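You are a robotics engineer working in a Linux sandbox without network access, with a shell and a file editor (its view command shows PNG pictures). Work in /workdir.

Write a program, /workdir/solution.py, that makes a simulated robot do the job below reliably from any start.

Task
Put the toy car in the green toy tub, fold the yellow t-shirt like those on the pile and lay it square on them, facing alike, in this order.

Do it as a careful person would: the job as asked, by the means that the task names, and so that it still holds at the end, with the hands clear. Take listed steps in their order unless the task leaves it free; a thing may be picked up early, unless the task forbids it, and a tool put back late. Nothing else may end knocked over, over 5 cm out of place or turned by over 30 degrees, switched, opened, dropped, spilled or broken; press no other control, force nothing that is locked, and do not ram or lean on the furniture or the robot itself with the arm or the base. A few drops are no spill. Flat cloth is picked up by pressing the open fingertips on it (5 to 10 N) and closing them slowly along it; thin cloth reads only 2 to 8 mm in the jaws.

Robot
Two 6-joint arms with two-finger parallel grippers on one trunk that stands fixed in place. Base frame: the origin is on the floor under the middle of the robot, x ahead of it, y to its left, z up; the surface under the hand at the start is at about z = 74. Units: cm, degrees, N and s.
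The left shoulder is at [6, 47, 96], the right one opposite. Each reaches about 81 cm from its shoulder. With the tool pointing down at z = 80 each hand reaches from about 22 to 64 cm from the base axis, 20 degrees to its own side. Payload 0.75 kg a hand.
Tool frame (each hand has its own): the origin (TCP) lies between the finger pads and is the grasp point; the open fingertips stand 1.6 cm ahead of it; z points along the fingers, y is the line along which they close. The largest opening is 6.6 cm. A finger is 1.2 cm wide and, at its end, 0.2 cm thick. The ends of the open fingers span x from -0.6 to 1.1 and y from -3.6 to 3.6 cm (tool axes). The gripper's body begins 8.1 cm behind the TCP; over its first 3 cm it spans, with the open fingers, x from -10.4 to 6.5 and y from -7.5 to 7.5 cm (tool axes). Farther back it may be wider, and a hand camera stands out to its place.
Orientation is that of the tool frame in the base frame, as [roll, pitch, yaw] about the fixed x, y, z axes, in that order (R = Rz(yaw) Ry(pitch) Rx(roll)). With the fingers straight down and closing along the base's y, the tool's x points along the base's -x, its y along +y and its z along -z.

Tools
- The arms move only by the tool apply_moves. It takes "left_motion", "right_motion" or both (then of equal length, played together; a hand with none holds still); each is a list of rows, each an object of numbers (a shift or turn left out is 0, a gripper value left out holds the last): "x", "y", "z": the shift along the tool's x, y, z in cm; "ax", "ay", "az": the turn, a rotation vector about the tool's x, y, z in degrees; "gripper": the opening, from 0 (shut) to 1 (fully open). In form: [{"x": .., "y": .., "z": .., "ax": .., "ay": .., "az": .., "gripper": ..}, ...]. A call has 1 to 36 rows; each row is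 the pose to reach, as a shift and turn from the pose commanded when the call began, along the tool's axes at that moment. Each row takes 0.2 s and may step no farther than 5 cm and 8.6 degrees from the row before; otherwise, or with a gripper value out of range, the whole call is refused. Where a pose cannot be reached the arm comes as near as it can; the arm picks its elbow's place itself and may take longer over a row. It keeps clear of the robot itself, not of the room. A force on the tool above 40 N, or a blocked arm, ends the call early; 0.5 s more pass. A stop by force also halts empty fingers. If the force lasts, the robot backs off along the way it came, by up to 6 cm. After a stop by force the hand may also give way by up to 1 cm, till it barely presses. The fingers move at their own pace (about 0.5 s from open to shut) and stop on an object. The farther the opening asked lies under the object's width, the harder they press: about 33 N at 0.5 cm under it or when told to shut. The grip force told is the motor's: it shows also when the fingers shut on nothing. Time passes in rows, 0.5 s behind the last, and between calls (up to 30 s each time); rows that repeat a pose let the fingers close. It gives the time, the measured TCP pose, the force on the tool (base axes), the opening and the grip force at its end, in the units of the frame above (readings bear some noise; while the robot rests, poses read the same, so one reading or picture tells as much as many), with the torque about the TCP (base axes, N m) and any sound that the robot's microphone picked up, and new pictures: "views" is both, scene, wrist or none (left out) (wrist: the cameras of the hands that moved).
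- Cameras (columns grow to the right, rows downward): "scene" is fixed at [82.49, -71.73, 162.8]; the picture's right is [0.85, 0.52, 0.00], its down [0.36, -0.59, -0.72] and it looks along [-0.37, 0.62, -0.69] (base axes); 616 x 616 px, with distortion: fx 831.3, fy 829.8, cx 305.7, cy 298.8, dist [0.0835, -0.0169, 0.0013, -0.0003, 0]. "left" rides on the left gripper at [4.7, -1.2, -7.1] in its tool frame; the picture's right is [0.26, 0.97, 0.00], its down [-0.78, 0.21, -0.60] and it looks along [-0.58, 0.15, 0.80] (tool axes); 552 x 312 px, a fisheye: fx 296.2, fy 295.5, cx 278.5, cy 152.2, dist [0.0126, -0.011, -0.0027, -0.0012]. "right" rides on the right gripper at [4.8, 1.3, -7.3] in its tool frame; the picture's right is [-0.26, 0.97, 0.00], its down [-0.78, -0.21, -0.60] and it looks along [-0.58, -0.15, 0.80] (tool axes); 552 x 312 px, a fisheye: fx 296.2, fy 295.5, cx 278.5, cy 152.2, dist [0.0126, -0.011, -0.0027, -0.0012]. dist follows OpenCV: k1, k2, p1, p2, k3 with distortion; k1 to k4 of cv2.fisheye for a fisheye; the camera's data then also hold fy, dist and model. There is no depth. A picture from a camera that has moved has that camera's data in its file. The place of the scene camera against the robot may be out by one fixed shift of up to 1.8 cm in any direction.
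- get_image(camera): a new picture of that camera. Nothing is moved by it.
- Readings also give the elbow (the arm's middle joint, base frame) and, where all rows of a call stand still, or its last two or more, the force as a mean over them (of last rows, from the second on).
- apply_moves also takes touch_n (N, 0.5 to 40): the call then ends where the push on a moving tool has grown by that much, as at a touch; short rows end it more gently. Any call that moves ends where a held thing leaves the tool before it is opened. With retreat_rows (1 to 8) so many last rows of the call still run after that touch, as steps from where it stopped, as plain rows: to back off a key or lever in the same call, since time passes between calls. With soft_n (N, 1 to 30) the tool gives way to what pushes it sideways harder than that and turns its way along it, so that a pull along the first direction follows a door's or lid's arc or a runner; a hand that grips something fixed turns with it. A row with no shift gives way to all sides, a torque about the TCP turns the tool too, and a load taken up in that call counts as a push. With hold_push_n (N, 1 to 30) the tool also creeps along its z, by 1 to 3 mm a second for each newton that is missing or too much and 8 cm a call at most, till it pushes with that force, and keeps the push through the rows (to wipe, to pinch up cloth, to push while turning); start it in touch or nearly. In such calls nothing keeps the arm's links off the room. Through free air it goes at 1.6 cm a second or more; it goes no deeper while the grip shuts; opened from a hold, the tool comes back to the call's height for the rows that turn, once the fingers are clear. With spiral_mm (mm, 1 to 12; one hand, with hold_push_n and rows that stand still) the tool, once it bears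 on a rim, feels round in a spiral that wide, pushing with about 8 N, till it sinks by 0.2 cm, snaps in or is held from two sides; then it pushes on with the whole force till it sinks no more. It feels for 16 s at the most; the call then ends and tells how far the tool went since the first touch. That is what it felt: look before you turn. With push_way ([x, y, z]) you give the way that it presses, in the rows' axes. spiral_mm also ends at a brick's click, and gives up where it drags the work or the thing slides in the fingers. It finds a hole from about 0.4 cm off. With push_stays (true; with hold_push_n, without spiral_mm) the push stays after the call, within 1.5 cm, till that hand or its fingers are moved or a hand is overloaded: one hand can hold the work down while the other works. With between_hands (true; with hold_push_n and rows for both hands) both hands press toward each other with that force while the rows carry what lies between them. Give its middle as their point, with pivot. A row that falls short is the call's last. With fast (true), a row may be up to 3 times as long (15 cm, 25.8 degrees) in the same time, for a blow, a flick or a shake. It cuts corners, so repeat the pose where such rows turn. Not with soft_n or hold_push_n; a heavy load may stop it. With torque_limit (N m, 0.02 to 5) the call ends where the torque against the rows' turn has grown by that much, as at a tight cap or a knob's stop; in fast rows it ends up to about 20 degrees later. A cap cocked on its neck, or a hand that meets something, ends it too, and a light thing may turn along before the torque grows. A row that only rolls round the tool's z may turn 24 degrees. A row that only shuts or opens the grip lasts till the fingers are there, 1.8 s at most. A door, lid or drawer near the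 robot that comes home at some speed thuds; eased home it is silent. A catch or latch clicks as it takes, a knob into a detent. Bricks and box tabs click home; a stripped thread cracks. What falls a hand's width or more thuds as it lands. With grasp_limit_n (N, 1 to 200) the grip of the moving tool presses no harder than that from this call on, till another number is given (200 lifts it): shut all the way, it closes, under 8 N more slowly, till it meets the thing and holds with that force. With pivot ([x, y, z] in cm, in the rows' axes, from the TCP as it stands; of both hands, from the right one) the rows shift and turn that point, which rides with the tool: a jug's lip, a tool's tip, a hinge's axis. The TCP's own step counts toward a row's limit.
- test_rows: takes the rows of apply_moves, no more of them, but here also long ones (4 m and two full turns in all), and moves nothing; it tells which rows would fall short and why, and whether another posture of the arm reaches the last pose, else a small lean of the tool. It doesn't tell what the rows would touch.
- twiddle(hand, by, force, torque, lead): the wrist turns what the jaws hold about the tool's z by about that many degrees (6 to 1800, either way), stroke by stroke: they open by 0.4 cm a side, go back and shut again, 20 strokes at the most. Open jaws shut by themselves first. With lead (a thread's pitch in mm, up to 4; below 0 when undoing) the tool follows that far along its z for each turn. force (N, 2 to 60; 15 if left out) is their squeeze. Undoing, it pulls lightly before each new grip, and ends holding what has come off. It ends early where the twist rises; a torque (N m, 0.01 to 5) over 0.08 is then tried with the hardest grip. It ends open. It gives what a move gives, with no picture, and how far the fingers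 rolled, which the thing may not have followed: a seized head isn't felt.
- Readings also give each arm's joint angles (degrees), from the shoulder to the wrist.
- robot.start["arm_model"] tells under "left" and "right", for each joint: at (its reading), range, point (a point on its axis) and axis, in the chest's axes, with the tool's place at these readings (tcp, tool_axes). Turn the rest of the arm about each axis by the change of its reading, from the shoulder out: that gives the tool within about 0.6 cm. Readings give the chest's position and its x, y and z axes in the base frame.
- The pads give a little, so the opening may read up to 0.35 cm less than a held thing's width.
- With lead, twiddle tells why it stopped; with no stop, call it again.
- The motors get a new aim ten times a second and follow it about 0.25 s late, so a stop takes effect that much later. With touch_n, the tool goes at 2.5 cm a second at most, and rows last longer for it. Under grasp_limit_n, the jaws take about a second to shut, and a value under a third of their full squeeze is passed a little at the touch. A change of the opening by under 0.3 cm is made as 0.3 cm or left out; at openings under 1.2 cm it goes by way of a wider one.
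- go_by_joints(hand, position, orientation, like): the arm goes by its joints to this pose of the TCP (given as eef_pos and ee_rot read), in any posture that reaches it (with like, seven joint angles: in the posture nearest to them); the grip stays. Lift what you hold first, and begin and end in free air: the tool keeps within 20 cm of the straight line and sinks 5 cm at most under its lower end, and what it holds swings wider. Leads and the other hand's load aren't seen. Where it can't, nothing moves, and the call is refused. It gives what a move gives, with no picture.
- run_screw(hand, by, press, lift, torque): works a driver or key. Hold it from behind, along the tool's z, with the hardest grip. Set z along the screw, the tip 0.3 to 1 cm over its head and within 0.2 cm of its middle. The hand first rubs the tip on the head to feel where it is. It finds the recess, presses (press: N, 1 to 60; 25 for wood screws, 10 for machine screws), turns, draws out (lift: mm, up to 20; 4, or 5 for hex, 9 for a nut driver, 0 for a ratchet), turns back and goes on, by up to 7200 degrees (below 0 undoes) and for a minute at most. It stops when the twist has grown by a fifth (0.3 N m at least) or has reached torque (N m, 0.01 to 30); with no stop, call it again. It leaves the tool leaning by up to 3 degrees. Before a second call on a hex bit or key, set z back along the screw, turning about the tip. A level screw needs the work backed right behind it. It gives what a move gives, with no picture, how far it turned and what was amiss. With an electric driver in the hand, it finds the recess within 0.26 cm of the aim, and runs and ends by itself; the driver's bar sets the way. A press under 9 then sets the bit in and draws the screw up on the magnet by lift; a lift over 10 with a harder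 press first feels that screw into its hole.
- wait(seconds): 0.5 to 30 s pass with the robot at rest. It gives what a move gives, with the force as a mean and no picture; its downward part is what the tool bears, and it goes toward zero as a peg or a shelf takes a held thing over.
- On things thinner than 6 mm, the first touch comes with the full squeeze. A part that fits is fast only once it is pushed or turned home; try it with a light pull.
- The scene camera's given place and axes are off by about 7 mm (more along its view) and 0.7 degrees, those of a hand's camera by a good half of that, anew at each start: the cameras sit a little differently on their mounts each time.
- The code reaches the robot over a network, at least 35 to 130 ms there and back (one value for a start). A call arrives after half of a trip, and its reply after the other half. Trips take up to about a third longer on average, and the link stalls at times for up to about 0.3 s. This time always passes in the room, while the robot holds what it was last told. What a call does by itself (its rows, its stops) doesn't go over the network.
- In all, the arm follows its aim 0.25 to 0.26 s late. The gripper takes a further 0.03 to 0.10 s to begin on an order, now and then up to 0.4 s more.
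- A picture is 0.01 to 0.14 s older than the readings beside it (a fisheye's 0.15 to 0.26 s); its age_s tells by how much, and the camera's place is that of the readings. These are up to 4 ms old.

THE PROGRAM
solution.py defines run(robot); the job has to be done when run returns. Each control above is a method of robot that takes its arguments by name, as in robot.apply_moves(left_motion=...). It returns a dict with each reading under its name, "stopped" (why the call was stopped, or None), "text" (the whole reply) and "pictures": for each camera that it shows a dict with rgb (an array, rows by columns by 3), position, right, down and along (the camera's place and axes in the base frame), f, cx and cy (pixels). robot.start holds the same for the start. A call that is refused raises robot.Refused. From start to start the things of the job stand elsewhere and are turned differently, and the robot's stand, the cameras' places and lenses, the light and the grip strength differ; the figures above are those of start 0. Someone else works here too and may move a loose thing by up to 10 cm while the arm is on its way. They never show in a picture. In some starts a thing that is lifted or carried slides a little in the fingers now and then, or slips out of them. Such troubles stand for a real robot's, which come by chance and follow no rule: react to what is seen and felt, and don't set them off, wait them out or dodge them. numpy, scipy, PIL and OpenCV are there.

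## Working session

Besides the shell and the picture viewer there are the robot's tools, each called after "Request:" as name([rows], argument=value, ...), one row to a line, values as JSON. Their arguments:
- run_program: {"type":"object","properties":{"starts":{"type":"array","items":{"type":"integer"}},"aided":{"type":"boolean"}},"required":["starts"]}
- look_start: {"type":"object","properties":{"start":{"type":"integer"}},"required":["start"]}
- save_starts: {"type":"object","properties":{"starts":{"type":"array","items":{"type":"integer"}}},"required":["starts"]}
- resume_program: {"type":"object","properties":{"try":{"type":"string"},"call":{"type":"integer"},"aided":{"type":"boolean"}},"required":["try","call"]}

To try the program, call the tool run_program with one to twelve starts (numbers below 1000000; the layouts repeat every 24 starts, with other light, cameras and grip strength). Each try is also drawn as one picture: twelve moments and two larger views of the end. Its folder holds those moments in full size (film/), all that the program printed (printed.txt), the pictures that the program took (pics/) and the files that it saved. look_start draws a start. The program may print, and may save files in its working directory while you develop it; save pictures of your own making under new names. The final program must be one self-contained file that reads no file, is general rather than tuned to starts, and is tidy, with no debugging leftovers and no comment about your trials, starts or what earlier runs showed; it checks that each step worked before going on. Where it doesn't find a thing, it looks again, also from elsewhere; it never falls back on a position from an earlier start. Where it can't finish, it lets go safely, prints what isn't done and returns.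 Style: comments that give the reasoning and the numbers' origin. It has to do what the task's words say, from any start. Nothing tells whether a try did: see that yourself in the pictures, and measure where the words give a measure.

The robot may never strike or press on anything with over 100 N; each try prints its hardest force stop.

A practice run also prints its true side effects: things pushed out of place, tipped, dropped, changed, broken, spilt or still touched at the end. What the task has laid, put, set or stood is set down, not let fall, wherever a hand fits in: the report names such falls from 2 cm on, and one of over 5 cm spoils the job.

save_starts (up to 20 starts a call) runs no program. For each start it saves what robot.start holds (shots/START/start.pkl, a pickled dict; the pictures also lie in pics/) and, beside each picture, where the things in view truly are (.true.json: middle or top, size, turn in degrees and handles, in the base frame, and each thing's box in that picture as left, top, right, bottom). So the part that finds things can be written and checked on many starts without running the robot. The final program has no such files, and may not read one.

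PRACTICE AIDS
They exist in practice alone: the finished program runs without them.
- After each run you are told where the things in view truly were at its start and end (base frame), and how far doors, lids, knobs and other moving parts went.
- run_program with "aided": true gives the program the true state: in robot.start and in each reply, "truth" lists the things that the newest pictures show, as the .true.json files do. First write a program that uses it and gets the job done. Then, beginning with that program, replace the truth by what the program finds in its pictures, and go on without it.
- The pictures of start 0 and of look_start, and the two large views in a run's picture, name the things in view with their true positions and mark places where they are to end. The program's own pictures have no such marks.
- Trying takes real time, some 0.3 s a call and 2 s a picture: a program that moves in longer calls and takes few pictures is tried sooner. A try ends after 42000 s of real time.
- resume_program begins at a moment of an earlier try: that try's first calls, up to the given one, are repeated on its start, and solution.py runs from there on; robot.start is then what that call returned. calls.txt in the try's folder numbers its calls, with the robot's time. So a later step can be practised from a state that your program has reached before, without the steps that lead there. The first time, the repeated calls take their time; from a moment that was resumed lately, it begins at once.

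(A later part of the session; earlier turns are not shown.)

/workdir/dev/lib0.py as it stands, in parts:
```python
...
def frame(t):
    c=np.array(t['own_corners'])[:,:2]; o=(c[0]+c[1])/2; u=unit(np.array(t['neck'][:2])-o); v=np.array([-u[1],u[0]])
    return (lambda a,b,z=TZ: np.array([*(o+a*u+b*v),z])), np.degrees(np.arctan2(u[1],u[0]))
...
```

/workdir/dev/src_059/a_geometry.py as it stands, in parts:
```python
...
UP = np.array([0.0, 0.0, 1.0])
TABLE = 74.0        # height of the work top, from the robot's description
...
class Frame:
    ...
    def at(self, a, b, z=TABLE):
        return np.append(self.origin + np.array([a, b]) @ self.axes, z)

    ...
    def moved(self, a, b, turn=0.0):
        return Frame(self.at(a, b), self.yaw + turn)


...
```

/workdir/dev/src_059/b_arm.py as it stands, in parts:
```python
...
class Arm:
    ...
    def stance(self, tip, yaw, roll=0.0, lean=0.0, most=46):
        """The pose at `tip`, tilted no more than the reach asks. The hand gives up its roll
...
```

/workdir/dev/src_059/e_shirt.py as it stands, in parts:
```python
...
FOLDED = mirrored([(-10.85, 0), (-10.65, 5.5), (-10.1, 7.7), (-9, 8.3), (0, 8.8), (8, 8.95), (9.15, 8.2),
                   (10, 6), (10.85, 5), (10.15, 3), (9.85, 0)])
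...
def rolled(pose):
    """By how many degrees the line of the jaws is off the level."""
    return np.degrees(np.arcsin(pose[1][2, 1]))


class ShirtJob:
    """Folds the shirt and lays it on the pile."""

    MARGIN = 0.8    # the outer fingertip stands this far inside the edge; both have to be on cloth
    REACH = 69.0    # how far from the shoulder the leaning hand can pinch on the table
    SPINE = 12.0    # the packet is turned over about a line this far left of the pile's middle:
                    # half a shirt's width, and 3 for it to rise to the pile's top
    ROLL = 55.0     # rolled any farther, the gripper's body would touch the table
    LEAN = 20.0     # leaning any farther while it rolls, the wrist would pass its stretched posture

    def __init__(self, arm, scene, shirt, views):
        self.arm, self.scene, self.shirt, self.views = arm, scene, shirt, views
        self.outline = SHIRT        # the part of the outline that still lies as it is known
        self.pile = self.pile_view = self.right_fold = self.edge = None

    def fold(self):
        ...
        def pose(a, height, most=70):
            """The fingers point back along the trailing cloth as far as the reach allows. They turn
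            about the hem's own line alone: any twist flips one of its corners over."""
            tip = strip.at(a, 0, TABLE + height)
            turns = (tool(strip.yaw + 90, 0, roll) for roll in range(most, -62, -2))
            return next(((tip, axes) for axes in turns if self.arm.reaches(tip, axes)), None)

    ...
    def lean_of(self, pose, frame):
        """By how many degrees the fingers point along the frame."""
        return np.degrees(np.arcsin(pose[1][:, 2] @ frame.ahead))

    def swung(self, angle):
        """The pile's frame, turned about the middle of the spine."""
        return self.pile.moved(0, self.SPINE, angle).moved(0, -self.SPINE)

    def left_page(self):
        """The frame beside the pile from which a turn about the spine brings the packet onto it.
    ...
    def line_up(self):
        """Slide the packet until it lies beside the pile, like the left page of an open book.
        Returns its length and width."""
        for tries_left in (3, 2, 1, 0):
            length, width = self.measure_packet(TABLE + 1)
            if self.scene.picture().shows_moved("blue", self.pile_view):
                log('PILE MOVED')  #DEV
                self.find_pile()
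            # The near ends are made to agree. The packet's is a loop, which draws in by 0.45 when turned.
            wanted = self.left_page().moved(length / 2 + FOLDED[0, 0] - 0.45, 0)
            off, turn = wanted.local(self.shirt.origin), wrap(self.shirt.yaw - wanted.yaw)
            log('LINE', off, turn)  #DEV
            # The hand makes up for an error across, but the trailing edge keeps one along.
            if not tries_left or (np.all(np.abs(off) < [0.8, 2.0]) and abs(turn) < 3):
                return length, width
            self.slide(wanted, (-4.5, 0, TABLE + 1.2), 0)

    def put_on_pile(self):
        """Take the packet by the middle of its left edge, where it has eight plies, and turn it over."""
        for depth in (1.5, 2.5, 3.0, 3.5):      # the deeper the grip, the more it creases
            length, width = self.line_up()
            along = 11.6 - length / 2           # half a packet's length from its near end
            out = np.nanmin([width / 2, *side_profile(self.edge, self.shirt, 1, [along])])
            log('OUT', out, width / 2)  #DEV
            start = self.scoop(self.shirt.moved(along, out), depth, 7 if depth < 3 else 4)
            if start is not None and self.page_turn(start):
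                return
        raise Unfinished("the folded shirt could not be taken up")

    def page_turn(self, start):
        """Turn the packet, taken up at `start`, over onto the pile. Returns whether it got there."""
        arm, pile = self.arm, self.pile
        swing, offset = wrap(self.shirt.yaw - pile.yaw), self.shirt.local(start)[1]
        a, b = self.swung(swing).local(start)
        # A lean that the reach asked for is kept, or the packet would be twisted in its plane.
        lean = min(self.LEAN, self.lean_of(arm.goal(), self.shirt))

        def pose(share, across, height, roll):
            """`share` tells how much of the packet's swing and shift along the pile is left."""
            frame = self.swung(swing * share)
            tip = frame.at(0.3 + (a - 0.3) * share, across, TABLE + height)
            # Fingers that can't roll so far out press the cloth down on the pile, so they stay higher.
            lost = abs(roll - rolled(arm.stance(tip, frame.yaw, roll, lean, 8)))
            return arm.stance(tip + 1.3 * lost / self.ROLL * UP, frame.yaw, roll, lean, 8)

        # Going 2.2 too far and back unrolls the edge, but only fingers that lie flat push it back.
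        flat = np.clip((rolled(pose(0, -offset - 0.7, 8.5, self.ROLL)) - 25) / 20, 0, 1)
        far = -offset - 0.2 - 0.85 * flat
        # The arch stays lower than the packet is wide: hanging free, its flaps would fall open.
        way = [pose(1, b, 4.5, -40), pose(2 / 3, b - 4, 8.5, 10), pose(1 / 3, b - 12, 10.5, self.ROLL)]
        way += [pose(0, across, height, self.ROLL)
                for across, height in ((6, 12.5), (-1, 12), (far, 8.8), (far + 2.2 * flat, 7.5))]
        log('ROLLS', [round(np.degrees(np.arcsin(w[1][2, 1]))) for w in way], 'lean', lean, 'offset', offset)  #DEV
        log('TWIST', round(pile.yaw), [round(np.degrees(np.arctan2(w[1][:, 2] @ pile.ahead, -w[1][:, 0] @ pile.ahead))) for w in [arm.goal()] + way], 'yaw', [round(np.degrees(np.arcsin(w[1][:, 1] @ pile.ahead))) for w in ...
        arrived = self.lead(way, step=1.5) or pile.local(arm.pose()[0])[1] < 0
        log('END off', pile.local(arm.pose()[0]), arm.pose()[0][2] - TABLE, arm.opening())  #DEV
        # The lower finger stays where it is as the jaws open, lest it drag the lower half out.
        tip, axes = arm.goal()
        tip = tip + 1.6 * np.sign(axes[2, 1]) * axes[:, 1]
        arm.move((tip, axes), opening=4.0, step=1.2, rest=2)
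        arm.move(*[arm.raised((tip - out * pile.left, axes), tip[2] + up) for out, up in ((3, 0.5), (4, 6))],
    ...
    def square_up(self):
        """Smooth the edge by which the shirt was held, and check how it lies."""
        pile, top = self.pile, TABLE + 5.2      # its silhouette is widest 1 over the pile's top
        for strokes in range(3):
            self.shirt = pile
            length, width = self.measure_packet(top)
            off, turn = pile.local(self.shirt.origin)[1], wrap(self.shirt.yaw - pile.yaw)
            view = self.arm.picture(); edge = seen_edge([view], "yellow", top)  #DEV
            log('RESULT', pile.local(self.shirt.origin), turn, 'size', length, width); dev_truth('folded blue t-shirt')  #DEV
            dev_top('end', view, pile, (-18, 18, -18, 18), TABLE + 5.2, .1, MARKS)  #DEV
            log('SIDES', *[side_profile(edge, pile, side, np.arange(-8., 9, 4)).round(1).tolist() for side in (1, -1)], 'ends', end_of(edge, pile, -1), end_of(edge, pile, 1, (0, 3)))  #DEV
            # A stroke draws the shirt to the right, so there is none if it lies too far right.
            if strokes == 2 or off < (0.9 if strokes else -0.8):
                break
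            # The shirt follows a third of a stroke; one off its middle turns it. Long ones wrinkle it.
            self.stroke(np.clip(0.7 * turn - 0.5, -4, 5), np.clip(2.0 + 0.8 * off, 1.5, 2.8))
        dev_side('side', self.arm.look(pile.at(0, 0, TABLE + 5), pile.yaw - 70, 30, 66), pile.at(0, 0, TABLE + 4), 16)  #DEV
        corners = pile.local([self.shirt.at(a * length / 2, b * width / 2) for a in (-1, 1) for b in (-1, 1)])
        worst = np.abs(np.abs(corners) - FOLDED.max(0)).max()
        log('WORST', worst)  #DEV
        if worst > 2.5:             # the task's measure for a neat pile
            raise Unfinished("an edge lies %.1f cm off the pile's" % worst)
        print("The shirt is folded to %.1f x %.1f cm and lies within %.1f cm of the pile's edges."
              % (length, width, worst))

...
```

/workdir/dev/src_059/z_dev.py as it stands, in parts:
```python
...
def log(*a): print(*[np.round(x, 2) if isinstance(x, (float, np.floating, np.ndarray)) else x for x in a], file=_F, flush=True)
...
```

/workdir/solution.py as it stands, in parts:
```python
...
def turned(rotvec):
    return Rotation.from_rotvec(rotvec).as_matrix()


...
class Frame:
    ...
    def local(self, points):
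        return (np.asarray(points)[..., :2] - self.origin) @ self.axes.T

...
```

```bash
cd /workdir && python3 - <<'E'
p='/workdir/dev/src/e_shirt.py'; s=open(p).read()
a=s.index('        def pose(share, across, height, roll):'); b=s.index("        log('ROLLS'")
s=s[:a]+'''        def pose(frame, along, across, height, roll=self.ROLL):
            tip = frame.at(along, across, TABLE + height)
            # Fingers that can't roll so far out press the cloth down on the pile, so they stay higher.
            lost = abs(roll - rolled(arm.stance(tip, frame.yaw, roll, lean, 8)))
            return arm.stance(tip + 1.3 * lost / self.ROLL * UP, frame.yaw, roll, lean, 8)

        # Dragged by its edge the packet turns 2 degrees to the left; a hand that has to tilt to
        # reach the far side of the pile turns it to the right by about that tilt, and draws it on.
        last = pose(pile, 0.3, -offset - 0.7, 8.5)
        tilt = self.lean_of(last, pile) - lean
        target = pile.moved(0.3 - 0.1 * tilt, 0, 0.9 * tilt - 2)
        # Going 2.2 too far and back unrolls the edge, but only fingers that lie flat push it back.
        flat = np.clip((rolled(last) - 25) / 20, 0, 1)
        far = -offset - 0.2 - 0.85 * flat
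        # The arch stays lower than the packet is wide: hanging free, its flaps would fall open.
        way = [pose(self.swung(swing * share), 0.3 + (a - 0.3) * share, b - gone, height, roll)
               for share, gone, height, roll in ((1, 0, 4.5, -40), (2 / 3, 4, 8.5, 10), (1 / 3, 12, 10.5, self.ROLL))]
        way += [pose(target, 0, *mark) for mark in ((6, 12.5), (-1, 12), (far, 8.8), (far + 2.2 * flat, 7.5))]
        log('BIAS', tilt, 0.9 * tilt - 2)  #DEV
'''+s[b:]
old='''            # A stroke draws the shirt to the right, so there is none if it lies too far right.
            if strokes == 2 or off < (0.9 if strokes else -0.8):
                break
'''
new='''            # A stroke draws the shirt to the right, its collar's end most, so there is none if it
            # already lies or points too far that way.
            if strokes == 2 or off < (0.9 if strokes or turn < -3 else -0.8):
                break
'''
assert old in s; s=s.replace(old,new)
open(p,'w').write(s)
E
python3 dev/build.py && dev/fk.sh "BIAS|NOT DONE|PILE MOVED" | sed 's/The shirt is folded to//' | cut -c1-200
python3 - <<'E'
import cv2,glob,numpy as np
ims=[]
for s in sorted(int(d.split('start')[1]) for d in glob.glob('/workdir/runs/059_start*')):
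    x=cv2.imread(sorted(glob.glob(f'/workdir/runs/059_start{s}/top_*_side.png'))[-1])[50:250]; x=cv2.resize(x,None,fx=1.6,fy=1.6,interpolation=cv2.INTER_CUBIC); cv2.putText(x,str(s),(3,20),0,.7,(255,255,255),2); ims.append(x)
cv2.imwrite('/workdir/dev/s.jpg',np.vstack([np.hstack(ims[i:i+4]) for i in (0,4,8)]),[1,90])
E
```

```text
 21.7 x 18.0 cm and lies within 0.1 cm of the pile's edges. 0 t 245 stage 6  BIAS 0.0 -2.0 
 21.6 x 18.0 cm and lies within 0.1 cm of the pile's edges. 1 t 261 stage 6  BIAS 5.03 2.53 
 21.7 x 18.0 cm and lies within 0.1 cm of the pile's edges. 2 t 260 stage 6  BIAS -0.0 -2.0 
 21.7 x 18.0 cm and lies within 0.1 cm of the pile's edges. 3 t 269 stage 6  BIAS 4.13 1.72 
 21.7 x 18.0 cm and lies within 0.1 cm of the pile's edges. 4 t 267 stage 6  BIAS -0.0 -2.0 
 21.7 x 18.0 cm and lies within 0.1 cm of the pile's edges. 5 t 263 stage 6  BIAS 5.15 2.64 
 21.6 x 18.0 cm and lies within 0.1 cm of the pile's edges. 6 t 262 stage 6  BIAS 4.41 1.97 
 21.7 x 18.0 cm and lies within 0.2 cm of the pile's edges. 7 t 256 stage 6  BIAS 3.23 0.9 
 21.7 x 18.0 cm and lies within 0.2 cm of the pile's edges. 8 t 260 stage 6  BIAS 0.0 -2.0 
 21.7 x 18.0 cm and lies within 0.1 cm of the pile's edges. 9 t 246 stage 6  BIAS 0.0 -2.0 
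 21.7 x 18.0 cm and lies within 0.2 cm of the pile's edges. 10 t 263 stage 6  BIAS 2.04 -0.17 
 21.6 x 18.0 cm and lies within 0.2 cm of the pile's edges. 11 t 263 stage 6  BIAS 2.64 0.37 
 21.7 x 18.1 cm and lies within 0.1 cm of the pile's edges. 12 t 276 stage 6  BIAS 0.0 -2.0 
 21.7 x 18.0 cm and lies within 0.3 cm of the pile's edges. 13 t 259 stage 6  BIAS 0.79 -1.29 
 21.7 x 18.0 cm and lies within 0.3 cm of the pile's edges. 14 t 267 stage 6  BIAS 2.64 0.38 
 21.7 x 18.0 cm and lies within 0.2 cm of the pile's edges. 15 t 259 stage 6  BIAS -0.0 -2.0 
 21.7 x 18.0 cm and lies within 0.2 cm of the pile's edges. 16 t 258 stage 6  BIAS 0.0 -2.0 
 21.6 x 18.0 cm and lies within 0.2 cm of the pile's edges. 17 t 260 stage 6  BIAS 5.7 3.13 
 21.7 x 18.0 cm and lies within 0.1 cm of the pile's edges. 18 t 263 stage 6  BIAS -0.0 -2.0 
 21.7 x 18.0 cm and lies within 0.1 cm of the pile's edges. 19 t 273 stage 6  BIAS -0.0 -2.0 
 21.7 x 18.0 cm and lies within 0.1 cm of the pile's edges. 20 t 258 stage 6  BIAS -0.0 -2.0 
 21.7 x 18.0 cm and lies within 0.1 cm of the pile's edges. 21 t 275 stage 6  BIAS -0.0 -2.0 
 21.7 x 18.0 cm and lies within 0.1 cm of the pile's edges. 22 t 254 stage 6  BIAS 5.28 2.75 
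 21.7 x 18.0 cm and lies within 0.2 cm of the pile's edges. 23 t 260 stage 6  BIAS 0.0 -2.0 
```

View /workdir/dev/s.jpg

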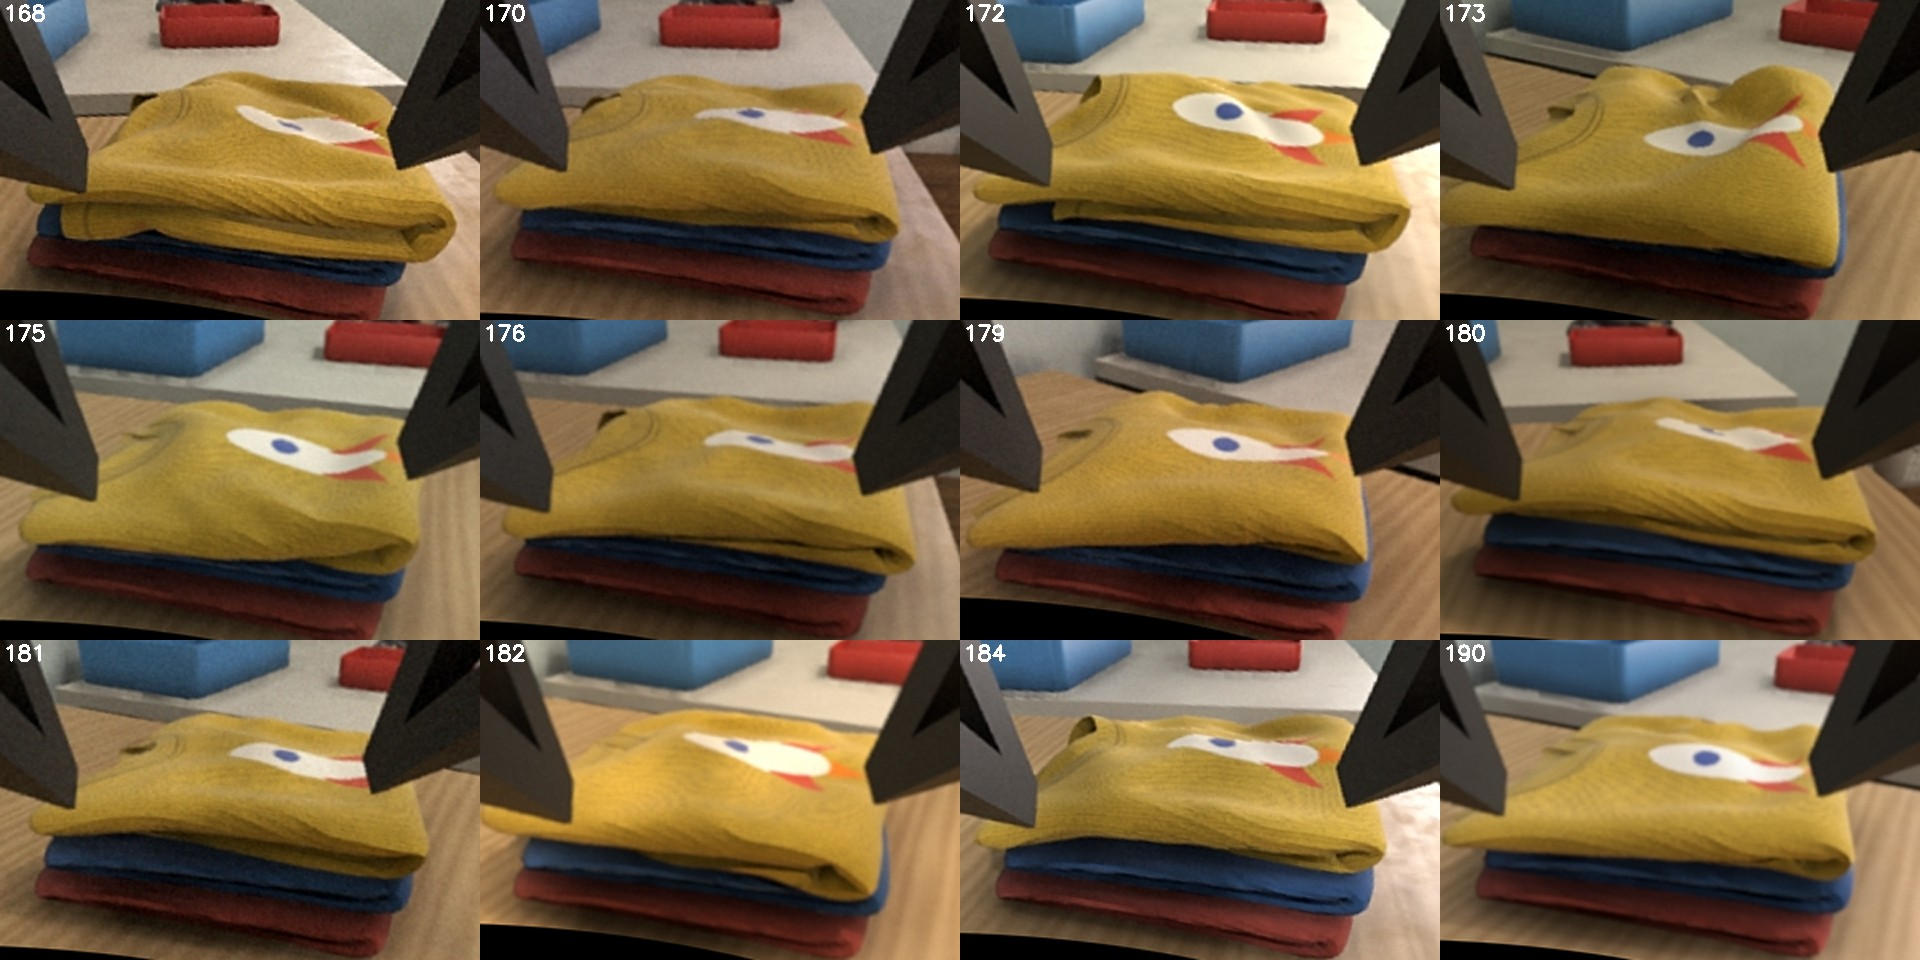

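```bash
cd /workdir && grep "TRUTH yellow" runs/058_start161/log.txt | tail -1; grep "TRUTH folded" runs/058_start161/log.txt | tail -1; cat > /tmp/off.py <<'E'
import glob,re,ast,numpy as np
n=lambda s:[float(x) for x in re.findall(r'-?\d+\.?\d*',s)]
R=[]
for run in ('056','058'):
  for d in sorted(glob.glob(f'/workdir/runs/{run}_start*')):
    L=open(d+'/log.txt').read().split('\n'); g=lambda k:[l[len(k):].strip() for l in L if l.startswith(k)]
    if not g('RESULT'): continue
    pile=n(g('PILE')[-1]); B=[ast.literal_eval(x) for x in g('  TRUTH folded blue t-shirt')]; Y=ast.literal_eval(g('  TRUTH yellow t-shirt')[-1])
    def loc(p,b):
        y=np.radians(b['yaw']+90); c,s=np.cos(y),np.sin(y); return (np.array(p)[...,:2]-b['centre'][:2])@np.array([[c,s],[-s,c]]).T
    me=loc(pile[:2],B[0]); C=loc(Y['corners'],B[-1]); r=n(g('RESULT')[-1])
    R.append([*me,*loc(Y['centre'],B[-1]),*C.min(0),*C.max(0),*loc(Y['neck'],B[-1])])
    print(d[-12:],'my pile',me.round(1),'yellow mid',loc(Y['centre'],B[-1]).round(1),'lo',C.min(0).round(1),'hi',C.max(0).round(1),'neck',loc(Y['neck'],B[-1]).round(1),'mine',r[:5],Y.get('size'))
print(np.mean(R,0).round(2)); print(np.std(R,0).round(2))
E
python3 /tmp/off.py
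```

```text
  TRUTH yellow t-shirt {'centre': [51.6, -63.9, 79.7], 'corners': [[41.2, -57.3, 79.2], [42.7, -72.3, 81.0], [64.8, -67.5, 78.3], [61.4, -53.3, 78.9]], 'top_z': 82.2, 'own_corners': [[60.8, -65.2, 78.8], [57.9, -68.7, 79.5], [56.6, -59.1, 79.3], [57.3, -68.2, 80.4]], 'lies_open': 0.26, 'neck': [63.1, -62.1, 78.3]}
  TRUTH folded blue t-shirt {'centre': [52.7, -63.4, 77.1], 'size': [18.9, 22.9, 2.1], 'yaw': -83.0, 'tilt': 0}
056_start103 my pile [-0.8 -0.4] yellow mid [-0.9 -0. ] lo [-10.9  -8.8] hi [10.1  8.7] neck [10.6 -0.3] mine [0.52, -0.37, 0.0, 21.95, 18.62] None
056_start106 my pile [-0.9  0.1] yellow mid [-1.6 -0.7] lo [-11.9  -9.5] hi [9.5 8.4] neck [10.2 -0.4] mine [-0.0, -0.71, 0.5, 22.75, 17.89] None
056_start107 my pile [-0.7  0.3] yellow mid [-0.1  1.7] lo [-10.5  -7. ] hi [10.4 10.7] neck [11.4  2. ] mine [1.11, 0.82, -3.0, 22.18, 19.32] None
056_start108 my pile [-0.2  0.3] yellow mid [-2.1  0.4] lo [-12.5  -8.3] hi [11.6  8.3] neck [ 9.9 -0.7] mine [-0.35, -0.51, 7.0, 23.33, 18.47] None
056_start111 my pile [-0.7  0.2] yellow mid [-1.3  0.7] lo [-11.   -8.2] hi [ 9.9 10.4] neck [10.  -0.2] mine [0.4, 0.19, 4.0, 22.68, 19.17] None
056_start114 my pile [-0.3  0. ] yellow mid [-0.9  0.1] lo [-11.2  -8.8] hi [10. 10.] neck [10.6  0.3] mine [0.46, 0.03, 0.0, 22.5, 19.88] None
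056_start115 my pile [-0.5  0.3] yellow mid [-1.2 -0.2] lo [-10.9  -8.9] hi [10.5  9.4] neck [10.8 -0.5] mine [0.53, -0.36, -1.5, 23.0, 19.92] None
056_start118 my pile [-0.2 -0.6] yellow mid [-0.   0.4] lo [-9.8 -8.4] hi [10.9  8.8] neck [11.3 -0.5] mine [0.99, 0.21, -2.0, 21.49, 19.26] None
/056_start96 my pile [-1.  -0.1] yellow mid [-1.3  0.2] lo [-11.   -8.8] hi [10.3  7.8] neck [10.5 -1.3] mine [0.53, -0.64, -0.5, 22.98, 17.85] None
/056_start97 my pile [-0.8 -0.1] yellow mid [-0.8  1.5] lo [-10.2  -7.3] hi [10.7 10.3] neck [8.7 1.1] mine [0.46, 1.48, -3.5, 21.52, 17.67] None
/056_start99 my pile [0.1 0.4] yellow mid [-0.3  1. ] lo [-10.5  -7.3] hi [10.8  9.8] neck [9.3 0.9] mine [0.86, 0.5, 2.5, 22.27, 18.26] None
058_start144 my pile [-1.  -0.1] yellow mid [-1.7 -0.2] lo [-11.3  -9.6] hi [10.1  8.2] neck [ 9.9 -1.7] mine [-0.04, -0.27, -4.0, 21.98, 17.16] None
058_start145 my pile [-0.6 -0.1] yellow mid [-0.3 -0.6] lo [-10.6  -8.6] hi [10.5  8. ] neck [10.6 -0.8] mine [0.64, -0.6, -3.5, 21.13, 18.1] None
058_start147 my pile [0.2 0.4] yellow mid [-1.4 -0.3] lo [-12.1  -9.7] hi [9.  9.9] neck [10.4 -0. ] mine [0.44, -0.33, 5.5, 23.45, 18.78] None
058_start150 my pile [0.1 0.4] yellow mid [-1.5  0.8] lo [-11.7  -9.2] hi [9.3 9.7] neck [10.  -0.3] mine [0.18, -0.25, -1.5, 22.02, 19.17] None
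058_start153 my pile [-0.4 -0.2] yellow mid [-1.2 -0.8] lo [-11.2  -9.6] hi [9.1 8.6] neck [ 9.1 -0.3] mine [0.04, -1.23, 0.5, 21.58, 18.67] None
058_start156 my pile [-0.2  0.4] yellow mid [-2.3  1.2] lo [-11.9  -7.5] hi [ 8.6 10.3] neck [9.  2.1] mine [-0.64, 0.63, 7.0, 22.15, 17.61] None
058_start161 my pile [-0.2 -0.1] yellow mid [-1.2 -0.4] lo [-11.   -7.6] hi [11.5  9. ] neck [10.5  0. ] mine [0.48, -0.15, 0.0, 22.19, 18.29] None
058_start162 my pile [-0. -0.] yellow mid [-0.8  1.2] lo [-11.   -7.8] hi [ 9.8 10.7] neck [10.3  1.1] mine [0.56, 0.18, 3.5, 22.73, 18.99] None
058_start163 my pile [-0.8  0.3] yellow mid [-0.8  0. ] lo [-11.4  -7.9] hi [11.4  9.1] neck [ 9.9 -0. ] mine [0.44, 0.08, -6.0, 21.71, 18.28] None
058_start164 my pile [0.  0.3] yellow mid [-1.5  0.2] lo [-11.2  -8.5] hi [ 9.2 10.1] neck [10.   1.3] mine [0.21, 0.58, -0.5, 22.36, 19.39] None
058_start165 my pile [-1.   0.7] yellow mid [-0.8  0.8] lo [-11.4  -8.4] hi [10.2 11.5] neck [10.5  1.8] mine [0.48, 0.72, 4.0, 22.1, 19.72] None
058_start167 my pile [0.4 0.3] yellow mid [-1.5 -0.6] lo [-11.5 -10. ] hi [10.5  7.2] neck [10.2 -2.2] mine [0.34, -0.62, -7.0, 22.43, 17.83] None
[ -0.42   0.11  -1.11   0.28 -11.17  -8.51  10.18   9.34  10.16   0.06]
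[0.42 0.29 0.58 0.71 0.61 0.83 0.79 1.07 0.65 1.09]
```

```bash
cd /workdir && python3 - <<'E'
p='/workdir/dev/src/e_shirt.py'; s=open(p).read()
def rep(a,b):
    global s
    assert s.count(a)==1,(s.count(a),a)
    s=s.replace(a,b)
rep('''            # The near ends are made to agree. The packet's is a loop, which draws in by 0.45 when turned.
            wanted = self.left_page().moved(length / 2 + FOLDED[0, 0] - 0.45, 0)
''','''            wanted = self.left_page().moved(length / 2 + FOLDED[0, 0], 0)       # the near ends agree
''')
rep('''            along = 11.6 - length / 2           # half a packet's length from its near end
''','''            along = self.GRIP - length / 2
''')
rep('''    ROLL = 55.0 ''','''    GRIP = 11.6     # it is held this far from its near end, which is half its length
    ROLL = 55.0 ''')
rep('''        a, b = self.swung(swing).local(start)
''','''        (a, b), along = self.swung(swing).local(start), FOLDED[0, 0] + self.GRIP
''')
rep("def pose(frame, along, across, height, roll=self.ROLL):\n            tip = frame.at(along, across, TABLE + height)","def pose(frame, across, height, roll=self.ROLL):\n            tip = frame.at(along, across, TABLE + height)")
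rep("last = pose(pile, 0.3, -offset - 0.7, 8.5)","last = pose(pile, -offset - 0.7, 8.5)")
rep("pile.moved(0.3 - 0.1 * tilt, 0,","pile.moved(-0.1 * tilt, 0,")
rep("pose(self.swung(swing * share), 0.3 + (a - 0.3) * share, b - gone, height, roll)","pose(self.swung(swing * share).moved((a - along) * share, 0), b - gone, height, roll)")
rep("pose(target, 0, *mark)","pose(target, *mark)")
open(p,'w').write(s)
E
python3 dev/build.py final && awk 'length>120{print FILENAME": "FNR": "length}' solution.py; python3 -m pyflakes solution.py 2>&1 | head; wc -l solution.py; sed -n '/^# -* the shirt/,$p' solution.py | head -290
```

```text
python3.13: No module named pyflakes
1275 solution.py
# ---------------------------------------------------------------- the shirt

CLOTH = TABLE + 0.25        # top of the flat shirt
PLY = 0.08                  # what one ply adds to the opening of the shut jaws
# The flat shirt's outline as measured on it: `a` from the middle of the hem, `b` across.
SHIRT = mirrored([(0, 0), (0, 16.62), (26.4, 16.6), (24.9, 20.5), (34.3, 26.4), (39.85, 16.7),
                  (44.3, 6.3), (45.1, 5.45), (43.8, 2.9), (43.55, 0)])
SLEEVES = {-1: SHIRT[2:6], 1: SHIRT[14:18]}     # by side: -1 is right, 1 is left
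COLLAR = SHIRT[6:14]
# The outline of a shirt of the pile, about its middle, with the collar at the far end.
FOLDED = mirrored([(-10.85, 0), (-10.65, 5.5), (-10.1, 7.7), (-9, 8.3), (0, 8.8), (8, 8.95), (9.15, 8.2),
                   (10, 6), (10.85, 5), (10.15, 3), (9.85, 0)])
STATIONS = np.arange(2.0, 41.0, 4.0)            # where along the shirt its side edges are measured


def side_profile(edge, frame, side, stations):
    """How far out the cloth reaches on that side at each station; nan where it isn't seen."""
    points, normals = frame.local(edge[0]), edge[1] @ frame.axes.T
    points = points[(side * normals[:, 1] > 0.4) & (np.abs(points[:, 1]) < 32)]
    groups = [side * points[np.abs(points[:, 0] - a) < 2, 1] for a in stations]
    return np.array([np.percentile(group, 75) if len(group) > 3 else np.nan for group in groups])


def end_of(edge, frame, way, across=(0, 7)):
    """Where the cloth ends toward `way` (1 far, -1 near) in a band of |b|; nan if it isn't seen."""
    points, normals = frame.local(edge[0]), edge[1] @ frame.axes.T
    band = (np.abs(points[:, 1]) >= across[0]) & (np.abs(points[:, 1]) <= across[1])
    ends = points[(way * normals[:, 0] > 0.5) & band & (np.abs(points[:, 0] - 22) < 45), 0]
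    return float(np.median(ends)) if len(ends) > 5 else np.nan


def centred(edge, frame, stations):
    """The frame moved onto the line midway between the two side edges."""
    for _ in range(2):
        middle = (side_profile(edge, frame, 1, stations) - side_profile(edge, frame, -1, stations)) / 2
        seen = np.isfinite(middle)
        if seen.sum() >= 3:
            slope, offset = theilslopes(middle[seen], stations[seen])[:2]
            frame = frame.moved(0, offset, np.degrees(np.arctan(slope)))
    return frame


def enclosing(points, yaw):
    """The smallest rectangle about the points that lies within 40 degrees of `yaw`: the frame
    at its middle, its length and its width."""
    def box(frame):
        low, high = np.percentile(frame.local(points), [0.5, 99.5], axis=0)     # without strays
        return frame.moved(*(low + high) / 2), *(high - low)

    return min((box(Frame([0, 0], yaw + turn)) for turn in np.arange(-40, 40, 0.5)), key=lambda b: b[1] * b[2])


def rolled(pose):
    """By how many degrees the line of the jaws is off the level."""
    return np.degrees(np.arcsin(pose[1][2, 1]))


class ShirtJob:
    """Folds the shirt and lays it on the pile."""

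    MARGIN = 0.8    # the outer fingertip stands this far inside the edge; both have to be on cloth
    REACH = 69.0    # how far from the shoulder the leaning hand can pinch on the table
    SPINE = 12.0    # the packet is turned over about a line this far left of the pile's middle:
                    # half a shirt's width, and 3 for it to rise to the pile's top
    GRIP = 11.6     # it is held this far from its near end, which is half its length
    ROLL = 55.0     # rolled any farther, the gripper's body would touch the table
    LEAN = 20.0     # leaning any farther while it rolls, the wrist would pass its stretched posture

    def __init__(self, arm, scene, shirt, views):
        self.arm, self.scene, self.shirt, self.views = arm, scene, shirt, views
        self.outline = SHIRT        # the part of the outline that still lies as it is known
        self.pile = self.pile_view = self.right_fold = self.edge = None

    def fold(self):
        self.find_pile()
        self.fold_side(-1)
        self.draw_near()
        self.fold_side(1)
        self.fold_hem()

    def lay(self):
        self.find_pile()
        self.put_on_pile()
        self.square_up()

    def distance(self, point):
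        """How far from the shoulder the point lies, seen from above."""
        return np.linalg.norm((point - self.arm.shoulder)[:2])

    # -- looking

    def find_pile(self):
        """The pile's frame: at its middle, `a` toward the collar."""
        self.pile_view = self.scene.picture()
        frame, view = PILE.locate(self.arm, [self.pile_view, self.arm.picture()] + self.views, 44)
        edge = seen_edge([view], "blue", PILE.height)
        # The collar's end is hollow: its tips stand 0.8 beyond the back of the neck.
        hollow = [end_of(edge, frame, way, (3.5, 6)) - end_of(edge, frame, way, (0, 2.5)) for way in (1, -1)]
        self.pile = register(FOLDED, edge, frame.moved(0, 0, 0 if sum(hollow) > 0 else 180), 3.0)[0]
        self.arm.obstacles[PILE] = self.pile

    def look_at(self, a, b, distance=50.0):
        return self.arm.look(self.shirt.at(a, b), self.shirt.yaw, distance, 12)

    def track(self, *views):
        """Follow the shirt's sliding. Returns its seen edge."""
        edge = seen_edge(views, "yellow", CLOTH + 0.1)
        fit = register(self.outline, edge, self.shirt)
        if fit[1] < 0.4:            # someone may have moved it, by up to 10 cm
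            fit = max([fit] + [register(self.outline, edge, self.shirt.moved(*7 * heading(way)[:2]))
                               for way in range(0, 360, 45)], key=lambda fit: fit[1])
        self.shirt = fit[0]
        return edge

    # -- handling cloth

    def set_on(self, point, yaw, opening, force, roll=0.0):
        """Press the open fingertips on the cloth, the jaws closing across the azimuth `yaw`."""
        arm = self.arm
        tip, axes = arm.level_stance(point + 0.4 * UP, yaw, roll)
        arm.travel(arm.raised((tip, axes), tip[2] + 4), opening=opening)
        arm.move((tip + 0.3 * UP, axes), step=2, rest=1)
        aim = tip + 0.3 * UP + arm.shortfall(tip) * [1, 1, 0]
        # The push builds up with a time constant of about a second, and not while the jaws shut.
        arm.move((aim, axes), rest=9, **arm.pushing(force))

    def holds(self):
        """Empty jaws read 0, and each ply of cloth in them 0.08."""
        return self.arm.opening() > PLY

    def pinch(self, point, yaw, opening, force=6, roll=0.0):
        """Pinch up a ridge of the shirt's back and front, which puts four plies in the jaws.
        Returns where the fingertips stood, or None."""
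        arm = self.arm
        self.set_on(point, yaw, opening, force, roll)
        if not arm.stay(6, opening=0, grasp_limit_n=30, **arm.pushing(force)):
            arm.stay(4)             # the rising ridge can be taken for a lost grip, which ends the call
        return self.lift(4)

    def scoop_point(self, edge):
        """Where the jaws' middle is when the lower fingertip, 3.5 from it, is on the table 1.2
        outside the left edge that the frame `edge` lies on."""
        roll = np.radians(self.ROLL)
        return edge.at(0, 1.2 - 3.5 * np.cos(roll), TABLE + 3.5 * np.sin(roll))

    def scoop(self, edge, depth, plies):
        """Slide the lower finger `depth` under that edge and shut the jaws. Unlike a pinch, this
        hardly shifts the layers. Returns as `pinch`."""
        arm = self.arm
        self.set_on(self.scoop_point(edge), edge.yaw, JAWS, 3, -self.ROLL)
        # An aim 0.3 under the touch keeps the fingertip just on the table.
        tip, axes = np.append(arm.goal()[0][:2], arm.pose()[0][2] - 0.3), arm.goal()[1]
        lower = -np.sign(axes[2, 1]) * axes[:, 1]
        arm.move((tip, axes), step=0.4, rest=1)
        tip = tip - (1.2 + depth) * edge.left
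        for _ in range(7):          # a fingertip that bears on the table sticks: ease it off until it slides
            arm.move((tip, axes), step=0.7)
            if edge.local(arm.pose()[0] + 3.5 * lower)[1] < 1.0 - depth:
                break
            tip = tip + 0.3 * UP
        # The hand makes up for most of the lower finger's travel, lest that finger plough the cloth up.
        for opening in np.linspace(JAWS, 0, 7)[1:]:
            shift = 0.7 * (JAWS - opening) / 2 * lower + 0.1 * UP
            arm.move((tip + shift, axes), opening=opening, grasp_limit_n=30)
        arm.stay(3, opening=0, grasp_limit_n=30)
        return self.lift(plies)

    def lift(self, plies):
        """Lift the shut jaws a little, and let go again if they hold fewer than `plies`."""
        arm = self.arm
        tip, axes = arm.pose()[0], arm.goal()[1]
        arm.move((np.append(arm.goal()[0][:2], tip[2] + 1.5), axes), step=1)
        for _ in range(2):          # jaws that dragged on the table stop short of their 30 N: shut them anew
            if arm.squeeze() < (15 if plies < 7 else 10):
                arm.stay(1, opening=0.55)
                arm.stay(2, opening=0)
        if arm.opening() > (plies - 0.7) * PLY:
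            return tip
        self.let_go(4.0)
        return None

    def lead(self, poses, step=2.0, turn=7.0):
        """Lead the held cloth through the poses. Returns whether it is still held."""
        for _ in range(3):
            if self.arm.move(*poses, step=step, turn=turn) or not self.holds():
                break
            here = self.arm.pose()[0]
            nearest = int(np.argmin([np.linalg.norm(tip - here) for tip, _ in poses]))
            poses = poses[min(nearest + 1, len(poses) - 1):]
        return self.holds()

    def let_go(self, opening=3.0):
        """Open, and draw the fingers off along their length."""
        arm = self.arm
        arm.stay(3, opening=opening)
        tip, axes = arm.goal()
        way = [arm.tilted(tip - back * axes[:, 2] + up * UP, axes, 58.5)[1] for back, up in ((4, 0), (4, 4))]
        arm.move(*[pose for pose in way if pose], step=2)

    def slide(self, wanted, touch, turn, force=4):
        """Press the open fingertips on the point `touch` (a, b, height) of the shirt and slide
        it along the table into the frame `wanted`. The jaws close across its azimuth plus `turn`."""
        arm, frame = self.arm, self.shirt
        self.set_on(frame.at(*touch), frame.yaw + turn, JAWS, force)
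        grip = frame.local(arm.pose()[0])
        slack = arm.goal()[0] - frame.at(*grip)
        shift, swing = wanted.origin - frame.origin, wrap(wanted.yaw - frame.yaw)
        frames = [Frame(frame.origin + shift * t, frame.yaw + swing * t) for t in np.linspace(0, 1, 5)[1:]]
        way = [arm.level_stance(place.at(*grip) + slack, place.yaw + turn) for place in frames]
        arm.move(*way, step=1.2, turn=3, rest=1, **arm.pushing(force))
        tip, axes = arm.goal()
        arm.move((tip + arm.shortfall(wanted.at(*grip)) * [1, 1, 0], axes), step=0.6, rest=1, **arm.pushing(force))
        arm.move(arm.raised((arm.pose()[0], axes), TABLE + 7), step=1.5)
        self.shirt = wanted

    def turn_over(self, start, end, height, yaws, roll):
        """The poses of an arch from `start` to `end`. The hand rolls over with the flap, or the
        cloth beyond the pinch would stay doubled back; a higher arch would lift the crease."""
        return [self.arm.stance(start + (end - start) * t + UP * height * min(1, 1.15 * np.sin(np.pi * t)),
                                yaws[0] + (yaws[1] - yaws[0]) * t, roll * min(1, 1.3 * t))
                for t in np.linspace(0, 1, 13)[2:]]

    # -- folding

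    def fold_side(self, side):
        """Turn the hem's corner over, then lead the sleeve across, which takes the side along.
        Each look shows which of the two still lies out."""
        corner_tries = sleeve_tries = 0
        for _ in range(9):
            views = [self.look_at(19, 4 if side < 0 else 0)]
            profile = side_profile(self.track(*views), self.shirt, side, STATIONS)
            if sleeve_tries and np.isnan(profile[6:]).sum() > 1:        # a finger hides the sleeve
                views.append(self.look_at(32, side * 15, 38))
                profile = side_profile(self.track(*views), self.shirt, side, STATIONS)
            hem, sleeve = np.nanmax([0, *profile[:2]]), np.nanmax([0, *profile[6:]])
            self.outline = SHIRT[6:] if side < 0 else np.vstack([self.right_fold, COLLAR])
            # Folded parts end at 9, unfolded ones at 16.6 and 26. A narrow pinch creases the cloth
            # least but may take its upper ply alone, so each further try is wider.
            if hem > 12.5 or not corner_tries:
                edge = hem if 12.5 < hem < 15.5 else SHIRT[-2, 1]
                self.turn_corner(side, edge, min(JAWS, 4.5 + 0.7 * corner_tries))
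                corner_tries += 1
            elif not 0 < sleeve < 15 or not sleeve_tries:
                self.turn_sleeve(side, views[0], min(JAWS, 3.5 + 0.7 * sleeve_tries))
                sleeve_tries += 1
            else:
                break
        else:
            raise Unfinished("the shirt's %s side could not be folded" % ("left" if side > 0 else "right"))
        if side < 0:
            seen = np.isfinite(profile)
            self.right_fold = np.vstack([(0, 0), (0, 1 - profile[seen][0]), np.c_[STATIONS, -profile][seen]])
            self.outline = np.vstack([self.right_fold, SHIRT[6:]])

    def turn_corner(self, side, edge, opening):
        """Turn the corner of the hem, which reaches out to `edge`, onto the back."""
        shirt = self.shirt
        # The flap is drawn a little toward the hem to lie flat. The left one has to cover the
        # right one there and gets less of it, or it would pull the armpit in.
        a, pull = (5.0, 1.0) if side < 0 else (6.0, 0.4)
        start = self.pinch(shirt.at(a, side * (edge - self.MARGIN - opening / 2)), shirt.yaw, opening)
        if start is not None:
            # The inner fingertip's place is mirrored about 8, since so narrow a flap springs back by 1.
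            inner = SHIRT[-2, 1] - self.MARGIN - opening
            end = shirt.at(a - pull, side * (2 * 8.0 - inner), TABLE + 3)
            self.lead(self.turn_over(start, end, 3, (shirt.yaw, shirt.yaw), side * 60), step=1.5)
            self.let_go()

    def turn_sleeve(self, side, overview, opening):
        """Pinch the cuff near its upper corner and lead it to its mirror image across the crease."""
        edge = self.track(overview, self.look_at(32, side * 15, 38))
        sleeve = register(SLEEVES[side], edge, self.shirt)[0]
        low, high = np.abs(SHIRT[3:5])
        for along in np.arange(0.8, 0.35, -0.05):       # nearer the armpit if the arm is too short
            cuff = Frame(low + along * (high - low), azimuth(high - low))
            grasp, inner = cuff.at(0, -self.MARGIN - opening / 2), cuff.at(0, -self.MARGIN - opening)
            point = sleeve.at(grasp[0], side * grasp[1])
            if self.distance(point) < self.REACH + 1:
                break
        start = self.pinch(point, sleeve.yaw + side * cuff.yaw, opening)
        if start is not None:
            # The creases lie half the pile's width out. The left flap has the right one to climb
            # over, so it is led farther across, and a little toward the collar against its slack.
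            crease, pull = (9.35, -0.3) if side < 0 else (8.95, 0.4)
            end = self.shirt.at(inner[0] + pull, side * (2 * crease - inner[1]), TABLE + 3.6)
            yaws = self.shirt.yaw + side * cuff.yaw * np.array([1, -1])
            self.lead(self.turn_over(start, end, 0.23 * np.linalg.norm(end - start), yaws, side * 60))
            self.let_go()

    def draw_near(self):
```

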